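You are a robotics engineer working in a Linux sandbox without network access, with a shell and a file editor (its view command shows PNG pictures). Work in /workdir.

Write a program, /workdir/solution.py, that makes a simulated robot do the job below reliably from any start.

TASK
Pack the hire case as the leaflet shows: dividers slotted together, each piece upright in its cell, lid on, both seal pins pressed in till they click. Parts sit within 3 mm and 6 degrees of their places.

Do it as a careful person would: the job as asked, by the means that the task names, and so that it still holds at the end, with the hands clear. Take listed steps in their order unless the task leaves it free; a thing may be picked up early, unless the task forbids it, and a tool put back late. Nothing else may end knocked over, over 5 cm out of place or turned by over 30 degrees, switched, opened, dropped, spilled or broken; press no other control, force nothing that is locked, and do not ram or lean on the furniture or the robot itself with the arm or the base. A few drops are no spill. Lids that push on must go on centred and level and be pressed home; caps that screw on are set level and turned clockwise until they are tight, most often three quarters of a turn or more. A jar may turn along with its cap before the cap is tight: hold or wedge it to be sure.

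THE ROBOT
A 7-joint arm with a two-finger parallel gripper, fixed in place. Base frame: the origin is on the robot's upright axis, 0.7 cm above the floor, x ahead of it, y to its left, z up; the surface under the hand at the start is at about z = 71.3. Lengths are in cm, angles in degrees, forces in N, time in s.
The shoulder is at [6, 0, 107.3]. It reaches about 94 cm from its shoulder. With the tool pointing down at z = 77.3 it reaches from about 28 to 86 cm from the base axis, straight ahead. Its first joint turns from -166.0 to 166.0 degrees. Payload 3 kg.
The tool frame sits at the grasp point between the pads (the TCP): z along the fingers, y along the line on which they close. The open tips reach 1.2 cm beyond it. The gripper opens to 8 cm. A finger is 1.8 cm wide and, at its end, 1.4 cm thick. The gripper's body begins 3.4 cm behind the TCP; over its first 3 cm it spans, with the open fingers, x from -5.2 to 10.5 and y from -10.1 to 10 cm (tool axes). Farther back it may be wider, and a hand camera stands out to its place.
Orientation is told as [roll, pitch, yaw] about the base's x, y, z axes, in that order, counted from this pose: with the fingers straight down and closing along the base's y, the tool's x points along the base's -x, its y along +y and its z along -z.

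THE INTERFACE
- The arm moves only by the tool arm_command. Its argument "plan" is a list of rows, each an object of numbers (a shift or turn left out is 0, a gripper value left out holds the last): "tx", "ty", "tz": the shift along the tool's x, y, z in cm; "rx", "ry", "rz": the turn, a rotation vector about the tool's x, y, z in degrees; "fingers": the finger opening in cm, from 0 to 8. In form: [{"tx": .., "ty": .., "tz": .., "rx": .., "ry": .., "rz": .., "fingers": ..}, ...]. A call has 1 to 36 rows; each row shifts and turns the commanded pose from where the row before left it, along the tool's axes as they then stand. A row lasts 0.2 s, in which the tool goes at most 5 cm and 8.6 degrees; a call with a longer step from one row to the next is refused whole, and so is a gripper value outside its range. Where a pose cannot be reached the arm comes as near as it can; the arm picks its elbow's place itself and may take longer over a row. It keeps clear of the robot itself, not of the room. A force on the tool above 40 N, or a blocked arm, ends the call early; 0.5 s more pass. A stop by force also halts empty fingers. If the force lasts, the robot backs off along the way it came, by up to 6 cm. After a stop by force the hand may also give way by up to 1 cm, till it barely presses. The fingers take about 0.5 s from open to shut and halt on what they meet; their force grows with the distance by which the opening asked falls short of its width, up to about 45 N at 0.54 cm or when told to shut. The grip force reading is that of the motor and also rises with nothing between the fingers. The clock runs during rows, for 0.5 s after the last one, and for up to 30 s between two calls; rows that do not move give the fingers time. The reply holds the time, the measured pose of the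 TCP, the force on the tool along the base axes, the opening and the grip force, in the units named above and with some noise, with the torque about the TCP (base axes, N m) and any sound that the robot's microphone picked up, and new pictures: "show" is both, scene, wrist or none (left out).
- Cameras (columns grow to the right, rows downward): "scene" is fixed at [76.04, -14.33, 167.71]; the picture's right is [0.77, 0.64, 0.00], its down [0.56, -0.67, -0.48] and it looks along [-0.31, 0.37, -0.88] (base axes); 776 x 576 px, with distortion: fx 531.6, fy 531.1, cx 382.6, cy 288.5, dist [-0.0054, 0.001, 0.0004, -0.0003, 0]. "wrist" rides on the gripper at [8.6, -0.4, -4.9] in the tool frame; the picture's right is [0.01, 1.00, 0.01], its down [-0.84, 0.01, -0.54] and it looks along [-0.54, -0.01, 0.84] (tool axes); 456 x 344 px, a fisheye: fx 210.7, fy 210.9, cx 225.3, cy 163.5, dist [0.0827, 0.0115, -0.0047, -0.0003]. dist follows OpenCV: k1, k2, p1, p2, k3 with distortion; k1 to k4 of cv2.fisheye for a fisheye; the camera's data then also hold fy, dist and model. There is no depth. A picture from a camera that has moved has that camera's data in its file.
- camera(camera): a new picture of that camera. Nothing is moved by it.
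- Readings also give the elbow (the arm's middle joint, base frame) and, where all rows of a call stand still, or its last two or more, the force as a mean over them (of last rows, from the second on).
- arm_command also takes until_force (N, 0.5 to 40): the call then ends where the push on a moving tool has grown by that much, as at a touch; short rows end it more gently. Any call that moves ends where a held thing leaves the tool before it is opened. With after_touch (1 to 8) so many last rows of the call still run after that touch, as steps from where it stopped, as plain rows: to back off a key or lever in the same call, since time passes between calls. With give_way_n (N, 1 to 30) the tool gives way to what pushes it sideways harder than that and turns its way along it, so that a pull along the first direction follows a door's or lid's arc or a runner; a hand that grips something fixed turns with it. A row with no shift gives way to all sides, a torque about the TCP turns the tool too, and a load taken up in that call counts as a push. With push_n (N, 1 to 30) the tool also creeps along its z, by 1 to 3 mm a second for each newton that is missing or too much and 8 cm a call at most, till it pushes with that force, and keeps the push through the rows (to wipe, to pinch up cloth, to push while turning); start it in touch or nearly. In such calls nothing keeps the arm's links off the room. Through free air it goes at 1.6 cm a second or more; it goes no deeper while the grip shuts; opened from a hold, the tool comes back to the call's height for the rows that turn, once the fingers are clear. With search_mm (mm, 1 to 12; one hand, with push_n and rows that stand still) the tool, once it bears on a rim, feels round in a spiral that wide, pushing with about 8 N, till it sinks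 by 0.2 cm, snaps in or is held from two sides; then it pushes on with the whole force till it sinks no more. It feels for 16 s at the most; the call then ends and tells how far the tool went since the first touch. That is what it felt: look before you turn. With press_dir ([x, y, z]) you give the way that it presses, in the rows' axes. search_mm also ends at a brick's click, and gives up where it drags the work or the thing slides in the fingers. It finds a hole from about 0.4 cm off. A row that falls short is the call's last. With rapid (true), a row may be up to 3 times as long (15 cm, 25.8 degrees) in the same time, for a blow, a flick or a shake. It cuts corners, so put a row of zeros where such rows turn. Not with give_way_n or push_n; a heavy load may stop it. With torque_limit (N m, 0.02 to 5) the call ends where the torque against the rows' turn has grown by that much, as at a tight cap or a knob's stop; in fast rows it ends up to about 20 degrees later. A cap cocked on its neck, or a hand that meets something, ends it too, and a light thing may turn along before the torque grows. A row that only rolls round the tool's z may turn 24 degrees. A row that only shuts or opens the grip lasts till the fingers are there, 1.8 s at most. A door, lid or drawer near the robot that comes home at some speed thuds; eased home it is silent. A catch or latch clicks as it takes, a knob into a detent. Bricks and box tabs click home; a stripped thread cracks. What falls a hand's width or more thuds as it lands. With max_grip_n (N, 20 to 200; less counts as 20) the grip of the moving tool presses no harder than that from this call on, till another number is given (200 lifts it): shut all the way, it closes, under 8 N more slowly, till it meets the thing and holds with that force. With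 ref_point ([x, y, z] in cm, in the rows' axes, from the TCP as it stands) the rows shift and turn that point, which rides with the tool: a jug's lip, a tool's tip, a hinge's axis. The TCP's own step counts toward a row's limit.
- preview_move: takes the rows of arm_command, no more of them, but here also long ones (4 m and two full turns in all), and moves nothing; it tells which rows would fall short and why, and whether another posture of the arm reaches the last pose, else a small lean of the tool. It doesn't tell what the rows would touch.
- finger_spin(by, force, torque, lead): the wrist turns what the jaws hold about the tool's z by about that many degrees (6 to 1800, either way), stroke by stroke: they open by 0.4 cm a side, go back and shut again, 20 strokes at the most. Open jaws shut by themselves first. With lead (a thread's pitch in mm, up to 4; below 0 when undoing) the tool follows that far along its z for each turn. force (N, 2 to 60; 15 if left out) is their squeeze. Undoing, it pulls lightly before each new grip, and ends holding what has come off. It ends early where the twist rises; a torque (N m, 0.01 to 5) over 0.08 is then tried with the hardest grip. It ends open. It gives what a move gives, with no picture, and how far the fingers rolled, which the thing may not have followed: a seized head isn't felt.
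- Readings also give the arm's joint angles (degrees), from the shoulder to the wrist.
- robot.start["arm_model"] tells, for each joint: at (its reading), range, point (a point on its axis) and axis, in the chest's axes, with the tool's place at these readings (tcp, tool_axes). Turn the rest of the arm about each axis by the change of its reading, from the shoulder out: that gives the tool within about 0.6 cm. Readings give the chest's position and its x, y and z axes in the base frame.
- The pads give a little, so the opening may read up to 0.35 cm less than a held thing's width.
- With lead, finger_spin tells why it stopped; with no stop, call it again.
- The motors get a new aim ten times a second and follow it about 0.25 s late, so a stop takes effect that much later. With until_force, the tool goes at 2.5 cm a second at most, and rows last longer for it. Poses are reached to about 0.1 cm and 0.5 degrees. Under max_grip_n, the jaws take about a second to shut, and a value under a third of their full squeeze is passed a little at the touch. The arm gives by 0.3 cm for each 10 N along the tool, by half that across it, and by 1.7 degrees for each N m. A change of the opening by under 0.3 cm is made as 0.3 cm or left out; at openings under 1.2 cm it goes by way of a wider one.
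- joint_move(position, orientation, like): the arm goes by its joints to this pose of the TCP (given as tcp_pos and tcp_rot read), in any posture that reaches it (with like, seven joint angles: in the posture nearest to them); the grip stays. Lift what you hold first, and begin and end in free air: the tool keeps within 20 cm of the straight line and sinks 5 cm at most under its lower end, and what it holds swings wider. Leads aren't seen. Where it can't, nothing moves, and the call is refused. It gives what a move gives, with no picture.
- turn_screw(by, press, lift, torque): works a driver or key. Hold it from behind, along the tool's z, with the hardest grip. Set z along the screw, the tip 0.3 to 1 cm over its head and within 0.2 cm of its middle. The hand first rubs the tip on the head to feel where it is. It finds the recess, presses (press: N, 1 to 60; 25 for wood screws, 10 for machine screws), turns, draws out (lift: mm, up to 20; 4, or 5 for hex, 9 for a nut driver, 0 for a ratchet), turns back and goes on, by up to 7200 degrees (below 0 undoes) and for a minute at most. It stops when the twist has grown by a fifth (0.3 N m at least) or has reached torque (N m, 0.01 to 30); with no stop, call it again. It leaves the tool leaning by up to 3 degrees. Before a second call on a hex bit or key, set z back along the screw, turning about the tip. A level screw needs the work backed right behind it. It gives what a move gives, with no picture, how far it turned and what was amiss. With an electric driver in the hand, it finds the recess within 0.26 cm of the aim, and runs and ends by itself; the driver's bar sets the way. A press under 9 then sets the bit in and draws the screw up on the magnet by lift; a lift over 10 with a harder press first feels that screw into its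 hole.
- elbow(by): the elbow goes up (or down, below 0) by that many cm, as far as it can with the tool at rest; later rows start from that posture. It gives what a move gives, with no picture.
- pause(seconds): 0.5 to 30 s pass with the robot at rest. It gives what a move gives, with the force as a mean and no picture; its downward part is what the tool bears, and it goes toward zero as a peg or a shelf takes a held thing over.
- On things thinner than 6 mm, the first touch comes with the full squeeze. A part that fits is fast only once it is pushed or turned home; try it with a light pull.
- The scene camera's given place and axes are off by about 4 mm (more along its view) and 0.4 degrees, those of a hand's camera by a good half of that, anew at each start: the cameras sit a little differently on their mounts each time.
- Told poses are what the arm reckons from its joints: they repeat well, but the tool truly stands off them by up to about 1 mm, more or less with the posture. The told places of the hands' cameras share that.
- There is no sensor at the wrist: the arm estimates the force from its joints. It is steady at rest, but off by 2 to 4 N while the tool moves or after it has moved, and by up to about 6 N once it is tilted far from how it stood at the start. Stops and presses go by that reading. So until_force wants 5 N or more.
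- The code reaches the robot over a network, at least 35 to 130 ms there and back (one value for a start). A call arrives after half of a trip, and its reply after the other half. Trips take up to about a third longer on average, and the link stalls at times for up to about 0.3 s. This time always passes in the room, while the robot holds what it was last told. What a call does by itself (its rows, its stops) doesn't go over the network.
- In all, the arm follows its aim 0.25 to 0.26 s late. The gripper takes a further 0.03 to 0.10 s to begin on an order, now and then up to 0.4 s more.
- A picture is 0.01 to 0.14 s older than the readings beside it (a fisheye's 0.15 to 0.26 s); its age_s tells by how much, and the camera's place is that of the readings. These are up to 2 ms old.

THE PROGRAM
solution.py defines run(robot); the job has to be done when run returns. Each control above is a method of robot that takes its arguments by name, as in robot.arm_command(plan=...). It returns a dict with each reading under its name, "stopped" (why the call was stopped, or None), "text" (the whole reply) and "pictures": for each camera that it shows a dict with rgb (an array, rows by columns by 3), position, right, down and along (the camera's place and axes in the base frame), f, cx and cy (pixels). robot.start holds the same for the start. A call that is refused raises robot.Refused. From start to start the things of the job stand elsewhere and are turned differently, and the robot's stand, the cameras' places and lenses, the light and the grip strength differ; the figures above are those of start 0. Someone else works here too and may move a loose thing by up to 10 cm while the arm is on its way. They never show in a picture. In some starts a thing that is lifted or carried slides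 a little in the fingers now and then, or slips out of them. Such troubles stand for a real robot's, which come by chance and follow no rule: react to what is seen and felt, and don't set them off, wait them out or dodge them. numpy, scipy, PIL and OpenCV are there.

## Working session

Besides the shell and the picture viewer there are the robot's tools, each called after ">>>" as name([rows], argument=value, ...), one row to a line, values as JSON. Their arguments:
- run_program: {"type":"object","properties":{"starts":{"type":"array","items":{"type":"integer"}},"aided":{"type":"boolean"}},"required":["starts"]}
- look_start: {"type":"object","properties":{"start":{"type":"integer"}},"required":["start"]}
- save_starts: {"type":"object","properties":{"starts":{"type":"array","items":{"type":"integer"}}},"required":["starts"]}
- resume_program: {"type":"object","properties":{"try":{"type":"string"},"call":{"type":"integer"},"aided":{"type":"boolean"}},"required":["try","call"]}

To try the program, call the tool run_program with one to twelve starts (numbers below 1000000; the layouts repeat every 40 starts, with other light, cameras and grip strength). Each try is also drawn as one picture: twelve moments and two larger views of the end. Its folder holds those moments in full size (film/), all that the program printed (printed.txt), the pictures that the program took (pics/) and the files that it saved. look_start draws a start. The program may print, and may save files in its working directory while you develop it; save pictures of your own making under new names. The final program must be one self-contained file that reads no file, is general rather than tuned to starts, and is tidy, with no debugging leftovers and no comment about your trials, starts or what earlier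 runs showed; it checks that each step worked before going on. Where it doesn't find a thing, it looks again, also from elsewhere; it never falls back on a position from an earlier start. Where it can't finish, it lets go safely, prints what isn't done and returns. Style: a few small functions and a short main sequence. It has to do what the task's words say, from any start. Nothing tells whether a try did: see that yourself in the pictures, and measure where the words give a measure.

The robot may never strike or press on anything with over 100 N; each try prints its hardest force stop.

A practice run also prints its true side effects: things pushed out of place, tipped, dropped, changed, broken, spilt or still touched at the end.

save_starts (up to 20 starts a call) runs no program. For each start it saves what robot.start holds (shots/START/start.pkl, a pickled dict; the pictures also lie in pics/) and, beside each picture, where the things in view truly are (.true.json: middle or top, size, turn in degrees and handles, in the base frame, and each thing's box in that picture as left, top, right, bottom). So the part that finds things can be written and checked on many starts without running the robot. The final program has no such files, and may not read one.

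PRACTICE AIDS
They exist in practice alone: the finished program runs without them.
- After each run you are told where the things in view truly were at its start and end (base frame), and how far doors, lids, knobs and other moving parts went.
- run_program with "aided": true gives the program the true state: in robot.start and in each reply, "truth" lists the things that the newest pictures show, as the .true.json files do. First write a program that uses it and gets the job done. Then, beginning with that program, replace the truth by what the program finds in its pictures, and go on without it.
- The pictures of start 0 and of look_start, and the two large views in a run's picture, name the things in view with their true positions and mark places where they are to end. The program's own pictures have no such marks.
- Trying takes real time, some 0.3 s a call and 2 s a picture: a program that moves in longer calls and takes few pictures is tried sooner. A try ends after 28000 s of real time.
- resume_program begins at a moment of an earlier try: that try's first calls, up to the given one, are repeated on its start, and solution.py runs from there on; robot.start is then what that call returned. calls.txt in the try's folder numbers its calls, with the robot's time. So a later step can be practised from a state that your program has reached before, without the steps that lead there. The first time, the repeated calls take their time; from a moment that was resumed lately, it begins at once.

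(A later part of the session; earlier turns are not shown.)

```bash
cd /workdir && cat src/a_base.py src/a_fit.py
```

```text
"""Packs the hire case: dividers, twelve pieces, the lid and both seal pins.

Lengths are in cm and angles in degrees. The parts' sizes are nominal ones; they are
multiplied by a scale that is measured on the case.
"""
from contextlib import suppress
from dataclasses import dataclass, field, replace
from functools import cached_property, partial
from itertools import chain, islice, product

import cv2
import numpy as np
from scipy import ndimage
from scipy.optimize import least_squares
from scipy.spatial.transform import Rotation

X, Y, Z = np.eye(3)

# The robot.
DOWN = np.diag([-1.0, 1.0, -1.0])
SHOULDER = np.array([6.0, 0.0, 107.3])
WRIST_BEHIND, WRIST_ASIDE, WRIST_REACH = 20.7, 8.8, (21.5, 71.5)
YAW_RANGE = (-95.0, 185.0)      # in which the hand turns easily, against the arm's heading
TIP, FINGER_WIDTH, FINGER_THICKNESS = 1.2, 1.8, 1.4
ROUGH_WORK_HEIGHT = 72.5        # only where the search begins

# The parts. The case's frame lies on the mat under its middle, with x along the case.
MAT_SIZE, MAT_THICKNESS = np.array([84.8, 33.6]), 0.6
CELL, WALL, FLOOR = 6.0, 0.3, 0.4
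RIM = np.array([12.15, 9.15, 4.4])
LEDGE = np.array([12.75, 9.75, 3.2])
LUG = np.array([15.8, 1.5, 3.2])
HOLE_X, HOLE_RADIUS = 14.65, 0.4


class Trouble(Exception):
    """A step didn't work out."""


class NoRoom(Trouble):
    """The hand can't get to a thing as it is."""


class OutOfReach(Trouble):
    """The arm can't follow a move in its present posture."""


# ---------------------------------------------------------------- geometry

def unit(v):
    return v / np.maximum(np.linalg.norm(v, axis=-1, keepdims=True), 1e-9)


def norm(v):
    return np.linalg.norm(v, axis=-1)


def flat(v):
    return v * [1.0, 1.0, 0.0]


def turn(vector):
    """The matrix of a rotation vector."""
    return cv2.Rodrigues(np.radians(np.asarray(vector, float)))[0]


def turn_vector(matrix):
    return Rotation.from_matrix(matrix).as_rotvec(degrees=True)


def swing(a, b):
    """The shortest rotation vector that takes direction a to direction b."""
    axis = np.cross(a, b)
    return unit(axis) * np.degrees(np.arctan2(norm(axis), a @ b))


def heading(v):
    return np.degrees(np.arctan2(v[1], v[0]))


def towards(yaw):
    return turn(yaw * Z)[:, 0]


def wrap(angle, period=360.0):
    return (angle + period / 2) % period - period / 2


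@dataclass
class Pose:
    """A place and axes; pose @ pose composes, pose(points) maps points out of the frame."""
    p: np.ndarray
    R: np.ndarray = field(default_factory=lambda: np.eye(3))

    def __call__(self, points):
        return self.p + np.asarray(points) @ self.R.swapaxes(-1, -2)

    def __matmul__(self, other):
        return Pose(self(other.p), self.R @ other.R)

    def local(self, points):
        return (points - self.p) @ self.R

    def inverse(self):
        return Pose(-self.p @ self.R, self.R.T)

    def shifted(self, by):
        return Pose(self.p + by, self.R)

    def nudged(self, step):
        """Shifted by step[:3] and turned by step[3:6], in its own axes."""
        return self @ Pose(np.asarray(step[:3], float), turn(step[3:6]))

    def step_to(self, other):
        """The step by which this pose is nudged to the other."""
        return np.r_[self.local(other.p), turn_vector(self.R.T @ other.R)]

    @property
    def yaw(self):
        return heading(self.R[:, 0])


def grid(xs, ys, z=0.0):
    """Points on a level plane, as rows (y) by columns (x) by 3."""
    x, y = np.meshgrid(xs, ys)
    return np.stack([x, y, np.full(x.shape, z)], -1)


# ---------------------------------------------------------------- pictures

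def sample(image, pixels):
    """The image's values at pixels of any shape, interpolated."""
    spots = pixels.reshape(-1, 2).astype(np.float32)
    padded = np.pad(spots, ((0, -len(spots) % 512 or 512), (0, 0))).reshape(-1, 512, 2)
    values = cv2.remap(image, padded, None, cv2.INTER_LINEAR, borderMode=cv2.BORDER_REPLICATE)
    values = values.reshape((-1,) + image.shape[2:])[:len(spots)]
    return values.reshape(pixels.shape[:-1] + image.shape[2:])


class View:
    """A picture with its camera. Colours are logarithms, so that light only adds to them."""

    def __init__(self, picture, mount=None, tool=None, opening=None):
        self.data, self.tool = picture, tool
        self.mount = np.zeros(6) if mount is None else mount
        axes = np.array([picture["right"], picture["down"], picture["along"]]).T
        self.told = Pose(np.array(picture["position"]), Rotation.from_matrix(axes).as_matrix())
        self.colour = cv2.GaussianBlur(np.log(picture["rgb"].astype(np.float32) + 12), (0, 0), 0.6)
        self.clear = self._clear_pixels(opening)
        self.usual = np.median(self.colour[self.clear > 0], 0)

    @property
    def camera(self):
        return self.told.nudged(self.mount)

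    @cached_property
    def grain(self):
        """The direction of the edge at each pixel, however faint it is, as a vector at twice its normal's angle."""
        dx, dy = (cv2.Scharr(self.colour @ LIGHT, -1, *order) for order in ((1, 0), (0, 1)))
        tensor = cv2.GaussianBlur(np.dstack([dx * dx - dy * dy, 2 * dx * dy, dx * dx + dy * dy]), (0, 0), 0.7)
        return tensor[..., :2] / (tensor[..., 2:] + 2 * np.median(tensor[self.clear > 0, 2]) + 1e-9)

    def project(self, points):
        x, y, z = np.moveaxis(self.camera.local(points), -1, 0)
        data, k = self.data, self.data["dist"]
        r = np.hypot(x, y) + 1e-9
        if data["model"] == "fisheye":
            t = np.minimum(np.arctan2(r, z), 1.5)
            gain = t * np.polyval([k[3], k[2], k[1], k[0], 1], t * t) / r
        else:
            t = np.minimum(r / np.maximum(z, 1e-3), 1.5)
            gain = t * np.polyval([k[4], k[1], k[0], 1], t * t) / r
        return np.stack([data["f"] * gain * x + data["cx"], data["fy"] * gain * y + data["cy"]], -1)

    def shows(self, pixels):
        return sample(self.clear, pixels) > 0.99

    def blot(self, mask, points):
        """Zeroes the mask where the convex hull of the points appears."""
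        hull = cv2.convexHull(np.round(self.project(points)).astype(np.int32))
        cv2.fillConvexPoly(mask, hull, 0)

    def _clear_pixels(self, opening):
        """1 where the picture shows the room: not its border, its black corners or the hand."""
        dark = cv2.blur(self.data["rgb"].max(2), (5, 5)) < 12
        patches = ndimage.label(dark)[0]
        corners = patches[[0, 0, -1, -1], [0, -1, 0, -1]]
        mask = np.float32(~(dark & np.isin(patches, corners)))
        if self.tool is not None:
            for solid in hand_solids(opening):
                self.blot(mask, self.tool(solid))
        return cv2.erode(mask, np.ones((9, 9)), borderValue=0)


def box_corners(xs, ys, zs):
    return np.array(list(product(xs, ys, zs)), float)


def hand_solids(opening):
    """Convex pieces of the fingers and of the palm, in the tool's frame."""
    solids = [box_corners((-2.4, 2.4), (y, y + 2), (-3.4, -7)) for y in range(-10, 10, 2)]
    for side in (-1, 1):
        inner = opening / 2 - 0.1
        tip = box_corners((-1, 1), side * (inner + np.array([0, 1.7])), (TIP, -0.9))
        root = box_corners((-1.2, 1.2), side * (inner + np.array([0, 2.9])), (-2.4, -3.8))
        solids += [tip, np.vstack([tip[1::2], root])]
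    return solids


# ---------------------------------------------------------------- the arm

def hand(yaw, pitch=0.0):
    """The tool's axes with the camera facing yaw; pitch raises the camera's side."""
    return turn(yaw * Z) @ turn(pitch * Y) @ DOWN


def outward(point):
    return heading(point - SHOULDER)


def polar(pose):
    """A tool pose as heading, radius, height, the hand's own yaw and its lean."""
    azimuth = outward(pose.p)
    axes = turn(-azimuth * Z) @ pose.R
    lean = swing(-Z, axes[:, 2])
    middle = np.mean(YAW_RANGE)
    yaw = wrap(heading(-(turn(-lean) @ axes)[:, 0]) - middle) + middle
    return np.array([azimuth, norm(flat(pose.p - SHOULDER)), pose.p[2], yaw, *lean[:2]])


def from_polar(values):
    azimuth, radius, height, yaw, *lean = values
    return Pose(flat(SHOULDER) + radius * towards(azimuth) + height * Z,
                turn(azimuth * Z) @ turn([*lean, 0]) @ hand(yaw))


def stretch(pose):
    """The distance from the shoulder to the wrist."""
    along = pose.R[:, 2]
    behind = pose.p - WRIST_BEHIND * along - SHOULDER
    return norm(behind - WRIST_ASIDE * unit(behind - (behind @ along) * along))


def strain(pose):
    """How awkward a pose is for the arm: 0 in the middle of its ranges, infinite beyond them."""
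    yaw, length = polar(pose)[3], stretch(pose)
    if not WRIST_REACH[0] < length < WRIST_REACH[1]:
        return np.inf
    return max(YAW_RANGE[0] - yaw, yaw - YAW_RANGE[1], 0) / 10 + abs(yaw - np.mean(YAW_RANGE)) / 400


def within_reach(pose):
    """The pose, moved towards or away from the robot as far as the arm's length asks."""
    out = towards(outward(pose.p))
    for _ in range(60):
        excess = stretch(pose) - np.clip(stretch(pose), *WRIST_REACH)
        if abs(excess) < 0.01:
            break
        pose = pose.shifted(-excess * out)
    return pose


def straight(start, end, step):
    """Poses along a straight line, one for each row."""
    spin = turn_vector(start.R.T @ end.R)
    count = int(max(norm(end.p - start.p) / step, norm(spin) / min(8.0, 8 * step))) + 1
    return [Pose(start.p + t * (end.p - start.p), start.R @ turn(t * spin))
            for t in np.arange(1, count + 1) / count]


def sweep(start, end):
    """Poses on an arc round the robot, on which the last joint stays in its range."""
    a, b = polar(start), polar(end)
    change = b - a
    way = norm([np.radians(change[0]) * max(a[1], b[1]), change[1], change[2]])
    spin = abs(change[0] + change[3]) + norm(change[4:])
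    count = int(max(way / 4.4, spin / 7.8)) + 1
    knots = [within_reach(from_polar(a + change * i / count)) for i in range(1, count)]
    return [pose for p, q in zip([start] + knots, knots + [end]) for pose in straight(p, q, 4.9)]


def rows_through(poses):
    names = ("tx", "ty", "tz", "rx", "ry", "rz")
    return [dict(zip(names, a.step_to(b).tolist())) for a, b in zip(poses, poses[1:])]


def squeeze(width):
    """The opening to ask for in order to hold a thing of this width."""
    return max(0.4 * width - 0.1, 0.03)


class Arm:
    """Moves the tool by absolute poses and keeps the latest readings."""

    def __init__(self, robot):
        self.robot = robot
        self.mount = np.zeros(6)        # correction of the hand camera's told pose
        self._read(robot.start)
        self.aim = self.pose
        self.eye = self.pose.local(np.array(robot.start["pictures"]["wrist"]["position"]))

    def _read(self, reply):
        self.reply, self.opening, self.force = reply, reply["width"], np.array(reply["ft_force"])
        turned = Rotation.from_euler("xyz", reply["tcp_rot"], degrees=True).as_matrix()
        self.pose = Pose(np.array(reply["tcp_pos"], float), turned @ DOWN)

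    def _command(self, name, **arguments):
        try:
            self._read(getattr(self.robot, name)(**arguments))
        except self.robot.Refused as refusal:
            raise Trouble(str(refusal)) from refusal

    def view(self):
        return View(self.reply["pictures"]["wrist"], self.mount, self.pose, self.opening)

    def follow(self, poses, fingers=None, show="none", until_force=None):
        """Runs through the poses. Returns False where a touch, as asked for, ended that early."""
        guard = {"until_force": until_force} if until_force else {}
        for first in range(0, len(poses), 36):
            start, part = self.aim, poses[first:first + 36]
            rows = rows_through([start] + part)
            if fingers is not None:
                rows[0]["fingers"] = float(np.clip(fingers, 0, 8))
            self._command("arm_command", plan=rows, show="none" if poses[first + 36:] else show, **guard)
            self.aim = part[-1]
            if "as much as was asked" in (self.reply["stopped"] or ""):
                way = unit(self.aim.p - start.p)
                nearest = min([start] + part, key=lambda pose: norm(pose.step_to(self.pose)))
                self.aim = nearest.shifted((self.pose.p - nearest.p) @ way * way)
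                return False
            self._check_stop()
        return True

    def trim(self):
        """Draws the reckoned aim towards the measured pose; for an arm at rest in free air."""
        error = self.aim.step_to(self.pose)
        self.aim = self.aim.nudged(error if norm(error[:3]) > 0.3 or norm(error[3:]) > 1 else 0.3 * error)

    def grip(self, *openings):
        """Moves the fingers through the openings, one for each row."""
        rows = [{"fingers": float(min(opening, 8))} for opening in openings + openings[-1:] * 2]
        self._command("arm_command", plan=rows)
        self._check_stop()

    def close_on(self, width):
        """Comes up to a thing of this width before squeezing it, so that the pads don't strike it."""
        near = width + 0.05
        squeezes = np.arange(near, max(squeeze(width) + 0.3, near - 1), -0.32)
        self.grip(*np.arange(near, self.opening - 0.3, 0.6)[::-1], near, *squeezes, squeeze(width))

    def _check_stop(self):
        if self.reply["stopped"] or "out of reach" in self.reply["text"]:
            self.aim = self.pose
            raise Trouble(self.reply["stopped"]) if self.reply["stopped"] else OutOfReach("a pose is out of reach")

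    def feel(self, pose, force=7, step=0.5):
        """Goes slowly towards the pose. Returns whether it got there without meeting anything."""
        return self.follow(straight(self.aim, pose, step), until_force=force)

    def shift(self, by, step=0.7):
        self.follow(straight(self.aim, self.aim.shifted(by), step))

    def sink(self, depth, force=6, step=0.2):
        """Goes down until it meets something, by the depth at most. Returns whether it did."""
        return not self.feel(self.aim.shifted(-depth * Z), force, step)

    def is_wound_up(self):
        return abs(self.reply["joint angles"][2]) > 80

    def unwind(self, pose):
        """Goes to the pose with the elbow over the arm's line again; the hand needs room for that."""
        angles = Rotation.from_matrix(pose.R @ DOWN).as_euler("xyz", degrees=True)
        self._command("joint_move", position=pose.p.tolist(), orientation=angles.tolist(),
                      like=[float(outward(pose.p)), 0, 0, 110, 0, 70, 0])
        self.aim = self.pose

    def route(self, pose, height):
        """Poses that lead up to the height, across and down to the pose."""
        if norm(flat(pose.p - self.aim.p)) < 1.5 and norm(turn_vector(self.aim.R.T @ pose.R)) < 5:
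            return straight(self.aim, pose, 2.5)
        up = within_reach(self.aim.shifted(max(height - self.aim.p[2], 0) * Z))
        over = within_reach(pose.shifted(max(height - pose.p[2], 0) * Z))
        return straight(self.aim, up, 2.5) + sweep(up, over) + straight(over, pose, 2.0)

    def can_follow(self, poses):
        knots = poses[::-(len(poses) // 36 + 1)][::-1]
        return "would fall short" not in self.robot.preview_move(plan=rows_through([self.aim] + knots))

    def vantages(self, target, distance, yaw, slant):
        """Poses whose camera looks down on the target, those nearest to the yaw and slant first."""
        for extra, aside, ahead in product((0, 8, -8, 16, -16, 24, 32, 40), (0, 30, -30), (28, 38, 18)):
            facing = outward(target) + yaw + aside
            ray = turn(facing * Z) @ turn(-(slant + extra) * Y) @ -Z
            axes = hand(facing, ahead - slant - extra)
            yield Pose(target - distance * ray - axes @ self.eye, axes)


# ---------------------------------------------------------------- fitting models to pictures
# An edge is a pair of close points, directed so that the thing lies to its left.

GREEN = np.array([-0.4, 1.0, -0.6], np.float32)
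RED = np.array([1.0, -1.0, 0.0], np.float32)
BLUE = np.array([-0.5, -0.5, 1.0], np.float32)
ORANGE = np.array([1.0, -0.5, -0.5], np.float32)
LIGHT = np.full(3, 1 / 3, np.float32)
TAN = LIGHT / 2 + ORANGE


def more(colour):
    """The contrast of a thing that has more of this colour than what is beside it."""
    return lambda steps, zoom: steps @ colour


def differs(steps, zoom):
    """The contrast of a thing of any colour."""
    return norm(steps) / np.sqrt(3)


def stripe(colour, width):
    """The contrast of a narrow face whose middle runs along the edge."""
    def contrast(steps, zoom):
        rise, half = steps @ colour, round(2 * np.clip(width * zoom, 2, 8))
        return np.sqrt(np.roll(rise, half, 1).clip(0) * np.roll(-rise, -half, 1).clip(0))
    return contrast


def edges_along(corners, spacing):
    """Edges at even distances along a chain of points."""
    corners = np.asarray(corners, float)
    way = np.r_[0, np.cumsum(norm(np.diff(corners, axis=0)))]
    count = max(round(way[-1] / spacing), 1)
    at = (np.arange(count)[:, None] + [0.5, 0.52]) * way[-1] / count
    return np.stack([np.interp(at, way, column) for column in corners.T], -1)


def ring(radius, z=0.0, count=36):
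    angles = np.linspace(0, 2 * np.pi, count + 1)
    return np.c_[radius * np.cos(angles), radius * np.sin(angles), np.full(count + 1, z)]


def rectangle(x, y, z):
    return np.array([[x, -y, z], [x, y, z], [-x, y, z], [-x, -y, z], [x, -y, z]])


def both_ends(edges):
    return np.vstack([edges, edges * [-1, -1, 1]])


def silhouette(view, pose, solids, spacing):
    """The edges round the picture of a thing that is made of convex solids."""
    hulls = [solid[cv2.convexHull(np.float32(view.project(pose(solid))), None, True, False)[:, 0]]
             for solid in solids]
    parts = [unhidden(view, pose, edges_along(np.vstack([hull, hull[:1]]), spacing),
                      [pose(other) for other in hulls if other is not hull]) for hull in hulls]
    return np.vstack(parts)


def unhidden(view, pose, edges, solids):
    """Those of a thing's edges that the solids don't cover."""
    mask = np.ones_like(view.clear)
    for solid in solids:
        view.blot(mask, solid)
    return edges[sample(mask, view.project(pose(edges[:, 0]))) > 0.99]


def edge_pixels(view, edges):
    """Where edges appear, and their normals towards the thing."""
    ends = view.project(edges)
    along = unit(ends[..., 1, :] - ends[..., 0, :])
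    return ends[..., 0, :], along[..., ::-1] * [1, -1]


def alignment(view, pixels, normals):
    """From 1 where the picture has edges with these normals to -1 where its edges run across them."""
    return np.real(sample(view.grain, pixels) @ [1, -1j] * (normals @ [1, 1j]) ** 2)


def find_edges(view, edges, contrast, span):
    """The best step in colour within span pixels of each edge: pixels, normals and strengths."""
    pixels, normals = edge_pixels(view, edges)
    offsets = np.arange(-span - 5, span + 5.1, 0.25)
    line = pixels[:, None] + offsets[:, None] * normals[:, None]
    aside = normals[:, None, ::-1] * [1, -1]
    colours = np.mean([sample(view.colour, line + k * aside) for k in (-1, 0, 1)], 0)
    zoom = view.data["f"] * np.sum(1 / norm(edges[:, 0] - view.told.p)) / max(len(edges), 1)
    steps = contrast(ndimage.gaussian_filter1d(colours[:, 6:] - colours[:, :-6], 1.0, axis=1), zoom)
    before, here, after, offsets = steps[:, 16:-18], steps[:, 17:-17], steps[:, 18:-16], offsets[20:-20]
    peaks = np.where((here >= before) & (here > after), np.maximum(here, 0), 0)
    best = np.arange(len(edges)), np.argmax(np.sqrt(peaks) / (1 + (offsets / span) ** 2), 1)
    bend = np.minimum(before - 2 * here + after, -1e-9)
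    found = offsets[best[1]] + np.clip((before - after) / bend, -1, 1)[best] / 8
    return pixels + found[:, None] * normals, normals, peaks[best]


@dataclass
class Fit:
    pose: Pose
    growth: float       # the thing's size against the model's
    support: float      # the share of the edges in view that are where the model has them


def refine(views, pose, model, doubt, spans=(5, 3, 2)):
    """Moves a model until its edges meet those in the pictures.

    model(view, pose) lists (edges, contrast). doubt tells how unsure the start is: three shifts
    and three turns in the thing's axes, then, if wanted, its growth and the hand camera's mount.
    """
    doubt = np.pad(np.array(doubt, float), (0, 13 - len(doubt)))
    spread = np.diag(doubt)[:, doubt > 0]
    mount, first_mount = views[0].mount, views[0].mount.copy()

    def apply(free):
        values = spread @ free
        mount[:] = first_mount + values[7:]
        return pose.nudged(values), 1 + values[6]

    def misses(free):
        placed, growth = apply(free)
        return np.concatenate([np.sum((view.project(placed(points * growth)) - pixels) * normals, 1)
                               for view, points, pixels, normals in matches])

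    def cost(free):
        miss = misses(free) / (0.25 * span)
        return np.r_[np.sign(miss) * np.sqrt(np.log1p(miss ** 2)), free]

    free = np.zeros(spread.shape[1])
    for span in spans:
        (placed, growth), matches, in_view = apply(free), [], 0
        for view in views:
            parts, slack = [], np.clip(20 / norm(view.camera.p - placed.p), 1, 2)
            for edges, contrast in model(view, placed):
                edges = edges[view.shows(view.project(placed(edges[:, 0] * growth)))]
                pixels, normals, strength = find_edges(view, placed(edges * growth), contrast, slack * span)
                parts.append([values[strength > 0.03] for values in (edges[:, 0], pixels, normals / slack)])
                in_view += len(edges)
            matches.append((view, *map(np.vstack, zip(*parts))))
        free = least_squares(cost, free, method="lm", ftol=1e-3).x
    return Fit(*apply(free), np.sum(np.abs(misses(free)) < 0.9) / max(in_view, 12))


def best_fit(views, guesses, model, doubt, spans):
    return max((refine(views, guess, model, doubt, spans) for guess in guesses), key=lambda fit: fit.support)


def maximise(score, spread, count, rounds):
    """A narrowing random search round zero, for a score of many guesses at once. Returns the best score and guess."""
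    random, kept = np.random.default_rng(0), min(count // 10, 20)
    guesses = spread * random.normal(size=(count, len(spread)))
    for share in np.geomspace(0.4, 0.02, rounds):
        scores = score(guesses)
        best = guesses[np.argsort(-scores)[:kept]]
        guesses = np.vstack([best, np.repeat(best, 12, 0) + share * random.normal(size=(12 * kept, len(spread))) * spread])
    return scores.max(), best[0]
```

```bash
cd /workdir && cat src/b_case.py src/c_cups.py
```

```text
# ---------------------------------------------------------------- finding the mat and the case


def plan_view(views, points, feature):
    """A feature of the colours at the points, averaged over the views that show them."""
    total, weight = 0.0, 0.0
    for view in views:
        pixels = view.project(points)
        shown = view.shows(pixels)
        if shown.any():
            values = feature(sample(cv2.blur(view.colour, (3, 3)), pixels), shown)
            total, weight = total + values * shown, weight + shown
    return np.float32(total / np.maximum(weight, 1) + np.zeros(points.shape[:-1]))


def greenness(colours, shown):
    """1 on the mat and -1 on the grey things around it."""
    green = colours @ GREEN
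    grey, full = np.percentile(green[shown], [40, 96])
    return np.clip(4 * (green - grey) / max(full - grey, 0.05) - 2, -1, 1)


def match_shape(image, points, shape, reach, yaws):
    """Slides and turns the weights shape(x, y) over a plan view: the best score and pose."""
    step = norm(points[0, 1] - points[0, 0])
    offsets = np.arange(-int(reach / step), int(reach / step) + 1) * step
    best = (-np.inf, None)
    for yaw in yaws:
        x, y, _ = np.moveaxis(grid(offsets, offsets) @ turn(yaw * Z), -1, 0)
        weights = np.float32(shape(x, y))
        scores = cv2.filter2D(image, -1, weights / np.abs(weights).sum(), borderType=cv2.BORDER_CONSTANT)
        at = np.unravel_index(scores.argmax(), scores.shape)
        if scores[at] > best[0]:
            best = (scores[at], Pose(points[at], turn(yaw * Z)))
    return best


def outside(x, y, half):
    """How far points lie outside a rectangle round the origin; below 0 within it."""
    dx, dy = np.abs(x) - half[0], np.abs(y) - half[1]
    return np.hypot(np.maximum(dx, 0), np.maximum(dy, 0)) + np.minimum(np.maximum(dx, dy), 0)


def facing_away(pose):
    """The pose or its half turn, whichever has its y pointing away from the robot."""
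    return pose if pose.R[:, 1] @ (pose.p - SHOULDER) > 0 else pose.nudged([0, 0, 0, 0, 0, 180])


def spot_mat(views, height):
    """The rough pose of the mat, or None. Only what is green counts, since things cover much of it."""
    def shape(x, y):
        out = outside(x, y, MAT_SIZE / 2)
        return np.where(out < 0, 0.3 + 0.7 * (out > -5), -1.0 * (out < 6))

    points = grid(np.arange(-35, 115.0), np.arange(-85, 110.0), height)
    score, pose = match_shape(plan_view(views, points, greenness).clip(0), points, shape, 54, range(0, 180, 3))
    return facing_away(pose) if score > 0.09 else None


def spot_case(views, near):
    """The rough pose of the case, which stands out from the mat, within 15 cm of a pose."""
    def shape(x, y):
        out = np.minimum(outside(x, y, LEDGE), outside(x, y, LUG))
        return np.where(out < 0, -0.4 - 0.6 * (out > -2.5), 1.0 * (out < 2.5))

    points = near.p + grid(*[np.arange(-30, 30, 0.4)] * 2, LEDGE[2])
    image = plan_view(views, points, greenness)
    pose = match_shape(image, points, shape, 20, near.yaw + np.arange(-40, 40, 1.5))[1]
    return pose.shifted(-LEDGE[2] * Z)


def lug_edges(height):
    x, y, _ = LUG
    return both_ends(edges_along([[x - 2.4, -y, height], [x, -y, height], [x, y, height], [x - 2.4, y, height]], 0.4))


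def hole_edges(radius, height):
    return both_ends(edges_along(ring(radius, height) + HOLE_X * X, 0.16))


def case_model(scale):
    rim = edges_along(rectangle(*RIM - [WALL / 2, WALL / 2, 0]), 0.7)
    lugs, holes = lug_edges(LUG[2]), hole_edges(HOLE_RADIUS, LUG[2])

    def model(view, pose):
        body = [pose(scale * rectangle(*RIM))]
        return [(scale * rim, stripe(LIGHT, WALL)),
                (unhidden(view, pose, scale * lugs, body), more(LIGHT + BLUE / 2)),
                (unhidden(view, pose, scale * holes, body), more(-LIGHT))]
    return model


def fit_mat(views, rough, case, scale):
    """The mat's pose by its edges, starting from a rough one and from one that has the case halfway along it."""
    edges = edges_along(rectangle(*scale * MAT_SIZE / 2, 0), 1.5)
    guesses = [rough @ Pose(rough.local(case.p) * axes) for axes in (X + Z, Z)]
    return best_fit(views, guesses, lambda *_: [(edges, more(GREEN))], (4, 2, 0, 0, 0, 3), (30, 15, 6, 3)).pose


LEAFLET_SIZE, LEAFLET_SLOPE = (42.0, 31.0), 58.0


def find_leaflet(views, mat):
    """The sloping plane behind the mat on which the print is the same in all pictures."""
    marks = [np.tanh(3 * cv2.morphologyEx(view.colour @ LIGHT, cv2.MORPH_BLACKHAT, np.ones((9, 9)))) for view in views]
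    prints = [cv2.GaussianBlur(mark, (0, 0), 2) - cv2.GaussianBlur(mark, (0, 0), 7) for mark in marks]
    xs = np.arange(-45, 45.0)

    def agreement(y, yaw):
        plane = mat.nudged([0, y, -MAT_THICKNESS, 0, 0, yaw]).nudged([0, 0, 0, LEAFLET_SLOPE, 0, 0])
        pixels = [view.project(plane(grid(xs, np.arange(5, 31.0)))) for view in views]
        values = np.array([sample(ink, at) * view.shows(at) for view, ink, at in zip(views, prints, pixels)])
        alike = np.mean(values.sum(0) ** 2 - np.sum(values ** 2, 0), 0)
        alike = ndimage.uniform_filter1d(alike, int(LEAFLET_SIZE[0]), mode="constant")
        return alike.max(), y, yaw, plane.nudged([xs[alike.argmax()], 0, 0, 0, 0, 0])

    _, y, yaw, _ = max(agreement(y, yaw) for y in np.arange(17, 42, 1.2) for yaw in range(-32, 33, 4))
    return max(agreement(y + dy, yaw + by) for dy in (-1, -0.5, 0, 0.5, 1) for by in (-3, -1.5, 0, 1.5, 3))[-1]


# ---------------------------------------------------------------- finding the pieces

@dataclass(frozen=True, eq=False)
class Kind:
    name: str
    height: float
    base: float         # radius at the foot
    belly: float        # radius over the foot's chamfer
    colour: np.ndarray
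    contrast: float     # the step in that colour at its outline
    least: float        # the score at which it is worth fitting


VOTIVE = Kind("votive glass", 5.8, 2.1, 2.28, ORANGE, 0.3, 0.3)
SHOT = Kind("shot glass", 6.0, 2.0, 2.03, -LIGHT, 0.08, 0.14)
POT = Kind("sauce pot", 5.6, 1.95, 2.13, BLUE, 0.2, 0.3)
KINDS = (VOTIVE, POT, SHOT)
CUP_RADIUS = 2.32


@dataclass(eq=False)
class Cup:
    kind: Kind
    pose: Pose          # at the middle of its foot, with z towards its mouth
    support: float = 1.0


def cup_solid(kind, scale):
    return scale * np.vstack([ring(kind.base, 0.15), ring(CUP_RADIUS - 0.05, kind.height - 0.1)])


def wall_edges(eye, kind, scale, count):
    """The bounds of a cup's wall as seen from eyes in its frame, and which are on its outline."""
    low, high = cup_solid(kind, scale)[[0, -1]]
    slope = (high - low)[0] / (high - low)[2]
    facing = np.arctan2(eye[..., 1:2], eye[..., :1])
    grazing = np.arccos(np.clip((low[0] + slope * eye[..., 2:]) / (norm(eye[..., :2])[..., None] + 1e-6), 0, 1))
    around = np.linspace(-np.pi, np.pi, count, endpoint=False) + 0 * facing
    near = np.where(np.abs(around) < grazing, 1.0, -1.0)
    up = np.linspace(0.1, 0.9, count // 3) + 0 * facing
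    one = np.ones_like(up)
    angle = facing + np.concatenate([around, around, grazing * one, -grazing * one], -1)
    share = np.concatenate([0 * near, 1 + 0 * near, up, up], -1)
    by_angle = np.concatenate([near, -near, 0 * one, 0 * one], -1)
    by_share = np.concatenate([0 * near, 0 * near, one, -one], -1)
    angle, share = (np.stack([a, a + 0.01 * b], -1) for a, b in ((angle, by_angle), (share, by_share)))
    radius, _, z = np.moveaxis(low + share[..., None] * (high - low), -1, 0)
    outline = np.concatenate([near * (eye - low)[..., 2:], near * (high - eye)[..., 2:], grazing * one, grazing * one], -1) > 0
    return np.stack([radius * np.cos(angle), radius * np.sin(angle), z], -1), outline, by_share == 0


def cup_model(kind, scale):
    """A cup shows its outline and, unless it is clear, a dark mouth."""
    solid = scale * np.vstack([ring(kind.base - 0.1), ring(kind.belly, 0.55), ring(CUP_RADIUS - 0.03, kind.height)])
    mouth = scale * edges_along(ring(2.0, kind.height), 0.25)

    def model(view, pose):
        looks_in = kind is not SHOT and pose.local(view.camera.p)[2] > kind.height + 6
        return [(silhouette(view, pose, [solid], 0.4), more(kind.colour))] + [(mouth, more(-LIGHT))] * int(looks_in)
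    return model


def mouth_model(kind, scale):
    """A packed cup as seen from straight above."""
    rings = [(2.32, LIGHT + BLUE)] if kind is SHOT else [(2.4, kind.colour + LIGHT / 2), (2.0, -LIGHT)]
    parts = [(scale * edges_along(ring(radius, kind.height - 0.06), 0.3), more(colour)) for radius, colour in rings]
    return lambda view, pose: parts


def lying(point, yaw):
    """The pose of a round thing on its side: z towards the yaw, x up."""
    return Pose(point, turn(yaw * Z) @ np.array([Z, -Y, X]).T)


LYING = [lying(2.2 * Z - 2.9 * towards(yaw), yaw) for yaw in range(0, 180, 15)]


def cup_scores(views, kind, poses, scale, count=12):
    """How well the pictures fit such a cup in each of an array of poses.

    Standing glass shows as faint edges of any contrast, lying glass as two dark lines.
    """
    places, axes = poses.p, np.broadcast_to(poses.R, poses.p.shape + (3,))
    total, weight = np.zeros(places.shape[:-1]), np.full(places.shape[:-1], 0.3)
    for view in views:
        eye = view.camera.p - places
        near = (norm(flat(eye)) < np.minimum(1.1 * eye[..., 2], 27)) & view.shows(view.project(places + 3 * axes[..., 2]))
        if not near.any():
            continue
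        edges, outline, level = wall_edges(np.einsum("ni,nij->nj", eye[near], axes[near]), kind, scale, count)
        pixels, normals = edge_pixels(view, edges @ axes[near][:, None].swapaxes(2, 3) + places[near][:, None, None])
        trust = 25 / norm(eye[near])[:, None]
        across, shown = 2.2 * trust[..., None] * normals, view.shows(pixels) * trust ** 2
        image = cv2.GaussianBlur(view.colour @ kind.colour, (0, 0), 0.9) / kind.contrast
        if kind is SHOT and axes[..., 2, 2].max() < 0.5:
            lines = cv2.dilate(np.tanh(cv2.morphologyEx(image / 1.5, cv2.MORPH_TOPHAT, np.ones((9, 9)))), np.ones((3, 3)))
            steps = sample(lines, pixels + across / 2) - sample(lines, pixels - 2.5 * across)
            total[near] += (steps * shown)[~level].reshape(-1, 2, count // 3).mean(2).min(1)
        else:
            steps = np.tanh(sample(image, pixels + across) - sample(image, pixels - across))
            if kind is SHOT:
                steps = 0.3 * steps + alignment(view, pixels, normals)
            total[near] += np.average(steps * shown, 1, outline | level & (kind is SHOT))
        weight[near] += shown.mean(1)
    return total / weight


def lean(pose):
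    return np.degrees(np.arccos(np.clip(pose.R[2, 2], -1, 1)))


def on_its_side(pose):
    return 45 < lean(pose) < 135


def past_mat(point, mat, scale):
    return outside(*np.moveaxis(mat.local(point), -1, 0)[:2], scale * MAT_SIZE / 2)


def on_ground(point, mat, scale, margin=0.0):
    """The point below this one on the mat, widened by the margin, or on the table."""
    return flat(point) + (mat.p[2] - MAT_THICKNESS * (past_mat(point, mat, scale) > margin)) * Z


def standing(spots, mat, scale, margin=0.0):
    """The poses of cups that stand on the spots: on the mat, widened by the margin, on the table or leaning on its edge."""
    past, foot = past_mat(spots, mat, scale), 1.9 * scale
    out = unit(np.stack([past_mat(spots + 0.01 * axis, mat, scale) - past for axis in (X, Y, Z)], -1))
    past = (past - margin)[..., None]
    sine = MAT_THICKNESS / (np.abs(past) + foot) * (past > 0) * (past < foot)
    tilts = Rotation.from_rotvec((np.cross(Z, out) * np.arcsin(sine)).reshape(-1, 3)).as_matrix()
    return Pose(flat(spots) + (mat.p[2] - MAT_THICKNESS * (past > 0) + foot * sine) * Z, tilts.reshape(spots.shape + (3,)))


def nearest_views(views, point, count):
    showing = [view for view in views if view.shows(view.project(point))] or views
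    return sorted(showing, key=lambda view: norm(view.camera.p - point))[:count]


def reverse(pose, kind, scale):
    """The pose of a cup that takes up the same room the other way round."""
    return pose.nudged([0, 0, scale * kind.height, 180, 0, 0])


def looks_closed(views, kind, pose, scale):
    """Whether most views show an even disc where the cup's mouth should be."""
    disc = pose(scale * np.vstack([ring(radius, kind.height, int(12 * radius)) for radius in (0.5, 1.1, 1.7)]))
    shades = [np.percentile(sample(view.colour, view.project(disc)) @ LIGHT, [10, 90]) for view in views]
    return kind is not SHOT and np.median(np.ptp(shades, axis=1)) < 0.18


def fit_glass(views, poses, scale):
    """The best fit of a standing clear glass among poses(steps), for small steps in three measures."""
    score, step = maximise(lambda steps: cup_scores(views, SHOT, poses(steps), scale, 30), (0.3, 0.3, 0.3), 80, 4)
    return Cup(SHOT, poses(step), score)


def fit_standing(views, kind, pose, mat, scale):
    """The best fit of a cup that stands near the pose, maybe leaning on the mat's edge or upside down."""
    views, model = nearest_views(views, pose([0, 0, 3]), 4), cup_model(kind, scale)
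    if kind is SHOT:
        return fit_glass(views, lambda steps: standing(pose.p + steps, mat, scale, steps[..., 2].clip(-0.5, 0.5)), scale)
    fit = refine(views, pose, model, (0.6, 0.6, 0.3, 7, 7), (6, 4, 3, 2))
    if not 5 < lean(fit.pose) < 25 or not -0.8 < past_mat(fit.pose.p, mat, scale) < 2.6:
        fit = refine(views, Pose(on_ground(fit.pose([0, 0, 4]), mat, scale)), model, (0.3, 0.3), (3, 2))
    upside_down = looks_closed(views[:3], kind, fit.pose, scale)
    return Cup(kind, reverse(fit.pose, kind, scale) if upside_down else fit.pose, fit.support)


def fit_lying(views, kind, pose, scale):
    """The better fit of a lying cup, facing either way."""
    guesses = [way @ Pose(z * Z) for way in (pose, reverse(pose, kind, scale)) for z in (0, 1, -1)]
    fit = best_fit(views, guesses, cup_model(kind, scale), (0.2, 0.6, 0.6, 7, 2), (6, 4, 3, 2))
    return Cup(kind, fit.pose, fit.support)


def apart(pose, other):
    """The distance between the middles of two cups."""
    return norm(flat(pose([0, 0, 3]) - other([0, 0, 3])))


def kind_by_colour(view, pose):
    wall = pose(np.vstack([ring(1.8, z, 8) for z in (2.5, 3.7, 4.9)]))
    tint = np.median(sample(view.colour, view.project(wall)), 0) - view.usual
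    return VOTIVE if tint @ ORANGE > 0.22 else POT if tint @ BLUE > 0.23 else SHOT


def cup_hints(views, kind, layers, scale):
    """The cups of a kind that the pictures may show in any of some grids of poses, the plainest first."""
    scores = np.array([cup_scores(views, kind, poses, scale) for poses in layers])
    score, best = scores.max(0), scores.argmax(0)
    peaks = np.argwhere((score == ndimage.maximum_filter(score, 7)) & (score > kind.least))
    for peak in sorted(map(tuple, peaks), key=lambda peak: -score[peak])[:100]:
        poses = layers[best[peak]]
        pose = Pose(poses.p[peak], np.broadcast_to(poses.R, score.shape + (3, 3))[peak])
        if any(kind_by_colour(view, pose) is kind for view in nearest_views(views, pose.p, 2)):
            yield Cup(kind, pose, score[peak])


def lying_hints(views, kind, spots, scale):
    yield from cup_hints(views, kind, [attitude.shifted(spots) for attitude in LYING], scale)


def find_cups(views, spots, mat, scale):
    """The standing cups on a grid of spots, the plainest first."""
    found, cups = [], []
    for kind in KINDS:
        for hint in cup_hints(views, kind, [standing(spots, mat, scale)], scale):
            if all(apart(cup.pose, hint.pose) > 3.6 for cup in found if cup.support > 0.45):
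                cup = fit_standing(views, kind, hint.pose, mat, scale)
                found.append(cup if kind is SHOT else replace(cup, support=0.6 * cup.support + 0.4 * hint.support))
    for cup in sorted(found, key=lambda cup: -cup.support):
        if cup.support > 0.25 and all(apart(other.pose, cup.pose) > 3.8 for other in cups):
            cups.append(cup)
    return cups
```

```bash
cd /workdir && cat src/d_parts.py
```

```text
# ---------------------------------------------------------------- finding dividers, lid and pins

LONG, SHORT, DIVIDER_HEIGHT = 23.4, 17.4, 3.85
CLIP_X, CLIP_HEIGHT = 7.0, 1.3
LID = np.array([12.62, 9.6, 3.75])
HANDLE = np.array([2.55, 0.6, 5.95])
TAB_THICKNESS, TAB_HOLE_RADIUS = 0.6, 0.5
HEAD_RADIUS, HEAD_HEIGHT, SHANK_RADIUS, SHANK_LENGTH = 1.03, 1.55, 0.39, 2.3


@dataclass(eq=False)
class Divider:
    length: float
    pose: Pose          # at the middle of its lower edge, with x along it
    fallen: bool = False


def divider_model(length, scale):
    x, z = scale * length / 2, scale * DIVIDER_HEIGHT
    top = edges_along([[-x, 0, z], [x, 0, z]], 0.5)
    ends = both_ends(edges_along([[x, -0.06, z], [x, 0.06, z]], 0.04))
    return lambda view, pose: [(top, stripe(TAN, WALL)), (ends, more(TAN))]


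def divider_solid(length, scale):
    return scale * box_corners((-length / 2, length / 2), (-WALL / 2, WALL / 2), (0, DIVIDER_HEIGHT))


def face_points(length, scale, count=89):
    """Points spread evenly over a divider's face."""
    share = (np.arange(count) + 0.5) / count
    return scale * np.c_[length * (share - 0.5), 0 * share, DIVIDER_HEIGHT * (share * count * 0.618 % 1)]


def brownness(view):
    """1 where the picture shows the dividers' board, -1 where it shows something else, 0 where it can't tell."""
    warmth = np.log(np.exp(view.colour) - 6) @ np.float32([1, -0.8, -0.2])
    warmth -= np.percentile(warmth[view.clear > 0], 60)
    return np.clip((warmth - 0.18) / 0.08, -1, 1) * (warmth < 0.9) * view.clear


def shows_board(views, divider, scale):
    """Whether the views show board all along a divider's face."""
    quarters = divider.pose(face_points(divider.length, scale, 144)).reshape(4, -1, 3)
    seen = np.hstack([sample(brownness(view), view.project(quarters)) for view in views])
    return np.all(np.sum(seen > 0.3, 1) > 0.76 * np.maximum(np.sum(np.abs(seen) > 0.3, 1), 36))


def streaks(view, points):
    """A plan view of thin, bright, brown lines."""
    tan, pixels = view.colour @ TAN, view.project(points)
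    dimmed = np.minimum(tan, np.percentile(tan[view.clear > 0], 30) + cv2.blur(brownness(view), (3, 3)) + 1)
    image = cv2.GaussianBlur(sample(cv2.blur(dimmed, (3, 3)), pixels), (0, 0), 0.6)
    return np.ma.array(np.tanh(cv2.morphologyEx(image, cv2.MORPH_TOPHAT, np.ones((9, 9))) / 0.35), mask=~view.shows(pixels))


def best_line(points, area):
    """The level line with the most points on it, as a pose."""
    bins = np.arange(-30, 30, 0.1)
    frames = [area.nudged([0, 0, 0, 0, 0, yaw]) for yaw in np.arange(-90, 90, 0.5)]
    votes = np.array([np.histogram(frame.local(points)[:, 1], len(bins), (-30.05, 29.95))[0] for frame in frames])
    row, column = np.unravel_index(ndimage.gaussian_filter1d(votes * 1.0, 1).argmax(), votes.shape)
    return frames[row].nudged([0, bins[column], 0, 0, 0, 0])


def find_dividers(views, area, xs, ys, scale, rests):
    """The upright dividers in a range round a pose, by their top edges. Either end rests at one of the given heights."""
    points = area(grid(np.arange(*xs, 0.1), np.arange(*ys, 0.1), scale * DIVIDER_HEIGHT))
    image = np.ma.stack([streaks(view, points) for view in views]).mean(0).filled(0)
    bright = points[(image > 0.15) & (image > 1.2 * cv2.blur(image, (7, 7)))]
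    seats = [((a + b) / 2, heading([2 * CLIP_X, a - b])) for a, b in product(rests, repeat=2)]
    for _ in range(8):
        line = best_line(bright, area)
        x, y, _ = line.local(bright).T
        run = np.sort(x[np.abs(y) < 0.2])
        run = max(np.split(run, np.nonzero(np.diff(run) > 1.3)[0] + 1), key=len)
        bright = bright[np.abs(y) > 0.7]
        for length in (LONG, SHORT) * int(len(run) > 70 and np.ptp(run) > 0.7 * SHORT):
            middles = np.linspace(run[0] + scale * length / 2, run[-1] - scale * length / 2, 3)[[1, 0, 2]]
            guesses = [line.nudged([x, 0, z, 0, tilt, 0]) for z, tilt in seats for x in middles]
            fit = best_fit(views, guesses, divider_model(length, scale), (1, 0.3, 0, 0, 0, 1), (5, 3, 2))
            if fit.support > 0.48 and shows_board(views, Divider(length, fit.pose), scale):
                yield Divider(length, fit.pose)
                break


def unexplained(view, dividers, scale):
    """The brownness of a picture without the board that belongs to the known dividers."""
    brown, mask = brownness(view), np.ones_like(view.clear)
    for divider in dividers:
        for x in (np.arange(8) - 3.5) * divider.length / 8:
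            view.blot(mask, divider.pose(divider_solid(divider.length / 8, scale) + scale * x * X))
    return np.minimum(brown, cv2.erode(mask, np.ones((7, 7))))


def spot_fallen(views, area, known, scale):
    """Roughly where a divider lies that isn't one of the known ones, or None."""
    def shape(x, y):
        out = outside(x, y, (scale * SHORT / 2, 1.0))
        return np.where(out < 0, 1.0, -0.05 * (out < 2))

    points = grid(np.arange(-30, 15, 0.4), np.arange(-14, 36, 0.4), 3.0)
    images = [sample(unexplained(view, known, scale).clip(0), view.project(area(points))) for view in views]
    score, pose = match_shape(np.sort(images, 0)[-2], points, shape, 12, range(0, 180, 3))
    if score > 0.15: print("  stray score", round(float(score), 2))  #D
    return area @ pose if score > 0.25 else None


def slot_contrast(views, pose, length, scale):
    """How plainly the slots show: in a long divider's upper half, or in a short one's lower half."""
    xs, zs = ((-CELL, 0, CELL), np.arange(2.5, 3.6, 0.2)) if length == LONG else ((-3, 3), np.arange(0.3, 1.4, 0.2))
    points = pose(scale * grid(np.add.outer(xs, np.arange(-0.9, 1, 0.1)).ravel(), zs)[..., [0, 2, 1]])
    strips = [sample(view.colour, view.project(points)).reshape(len(zs), len(xs), -1, 3) for view in views]
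    return np.sum(np.std(np.median(strips, 1), 2))


def fit_fallen(views, middle, known, scale):
    """The divider, in any attitude, that covers the most unexplained board and the least else, and lies low."""
    browns = [cv2.blur(unexplained(view, known, scale), (3, 3)) for view in views]
    down = -scale * DIVIDER_HEIGHT / 2 * Z

    def attitudes(steps):
        return middle(steps[..., :3]), middle.R @ Rotation.from_euler("xyz", steps[..., 3:], degrees=True).as_matrix()

    def cover(length, steps):
        places, axes = attitudes(steps)
        points, total = places[:, None] + (face_points(length, scale) + down) @ axes.transpose(0, 2, 1), 0
        for view, brown in zip(views, browns):
            rays = (points - view.camera.p) @ axes
            areas = length * np.abs(rays) @ [0, DIVIDER_HEIGHT, WALL / 2] / norm(rays) ** 3
            total = total + np.sum(areas * sample(brown, view.project(points)), 1)
        return total * (1 - 0.03 * steps[:, 2])

    _, step, length = max(((*maximise(partial(cover, length), (2, 1.5, 1.5, 60, 2, 3), 3000, 20), length)
                           for length in (LONG, SHORT)), key=lambda found: found[0])
    pose = Pose(*attitudes(step))
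    ways = [pose.nudged([0, 0, 0, roll, 0, 0]) @ Pose(down) for roll in (0, 180)]
    return Divider(length, max(ways, key=lambda way: slot_contrast(views, way, length, scale)), fallen=True)


def handle_solid():
    return np.vstack([rectangle(*HANDLE), rectangle(*HANDLE[:2], LID[2] + 0.1)])


def lid_model(scale):
    top = scale * edges_along(rectangle(*LID), 1.0)
    tabs = scale * np.vstack([lug_edges(TAB_THICKNESS), hole_edges(TAB_HOLE_RADIUS, TAB_THICKNESS)[:, ::-1]])

    def model(view, pose):
        return [(top, differs), (silhouette(view, pose, [scale * handle_solid()], 0.35), differs),
                (unhidden(view, pose, tabs, [pose(scale * rectangle(*LID))]), more(LIGHT + BLUE))]
    return model


def edginess(views, points):
    """A plan view of the edges that the pictures agree on."""
    def feature(colours, shown):
        smooth = cv2.GaussianBlur(colours, (0, 0), 0.8)
        return np.tanh(norm(np.hypot(*np.gradient(smooth, axis=(0, 1)))) / 0.06)
    return plan_view(views, points, feature)


def find_lid(views, spot, scale):
    """The lid within about 15 cm of a spot: a plain rectangle with the handle in its middle, maybe propped on something."""
    def shape(x, y):
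        out, handle = outside(x, y, scale * LID), outside(x, y, scale * HANDLE)
        return np.select([handle < 0.3, handle < 1, out < -0.6, out < 0.3], [3.0, 0.0, -0.25, 1.0])

    points = spot + grid(*[np.arange(-26, 26, 0.25)] * 2, scale * LID[2])
    pose = match_shape(edginess(views, points), points, shape, 17, np.arange(0, 180, 2))[1]
    pose, model, doubt = pose.shifted(-scale * LID[2] * Z), lid_model(scale), np.array([0.5, 0.5, 0.2, 1, 1, 2])
    level = refine(views, pose, model, doubt, (6, 4, 2, 2))
    if level.support > 0.6:
        return level
    propped = [pose.nudged([0, 0, z, *towards(yaw)[:2] * z * [6, 4], 0]) for z in (0.7, 1.5) for yaw in range(0, 360, 90)]
    return best_fit(views, [level.pose] + propped, model, doubt, (6, 4, 2, 2))


def pin_solids(scale):
    """The pin's frame lies under its head, with z away from its tip."""
    head = [ring(HEAD_RADIUS), ring(HEAD_RADIUS, HEAD_HEIGHT - 0.24), ring(HEAD_RADIUS - 0.24, HEAD_HEIGHT)]
    shank = [ring(SHANK_RADIUS), ring(SHANK_RADIUS, 0.28 - SHANK_LENGTH), ring(0.2, -SHANK_LENGTH)]
    return [scale * np.vstack(head), scale * np.vstack(shank)]


def pin_model(scale):
    return lambda view, pose: [(silhouette(view, pose, pin_solids(scale), 0.2), more(RED))]


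def head_model(scale):
    return lambda view, pose: [(silhouette(view, pose, pin_solids(scale)[:1], 0.2), more(RED))]


def red_spots(views, points):
    """The points of a level grid at which the pictures agree on something red, reddest first."""
    def redness(colours, shown):
        return np.clip(colours @ RED - np.median(colours[shown] @ RED) - 0.15, 0, 0.6)

    image = cv2.GaussianBlur(plan_view(views, points, redness), (0, 0), 1.2)
    peaks = (image == ndimage.maximum_filter(image, 7)) & (image > 0.15)
    return points[peaks][np.argsort(-image[peaks])]


def fit_pin(views, head, mat, scale):
    """The best fit of a pin with its head near the point. It lies, sloping on the mat's edge, or stands on its head."""
    uneven = abs(past_mat(head, mat, scale)) < 3
    below, model = on_ground(head, mat, scale), pin_model(scale)
    guesses = [lying(below + scale * Z - 0.6 * towards(yaw), yaw) for yaw in range(0, 360, 30)]
    fits = [best_fit(views, guesses, model, (0.15 * uneven, 0.6, 0.6, 20, 10 * uneven), (6, 4, 2)),
            refine(views, Pose(below + scale * HEAD_HEIGHT * Z, turn(180 * X)), model, (0.6, 0.6), (6, 4, 2))]
    return max(fits, key=lambda fit: fit.support)
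```

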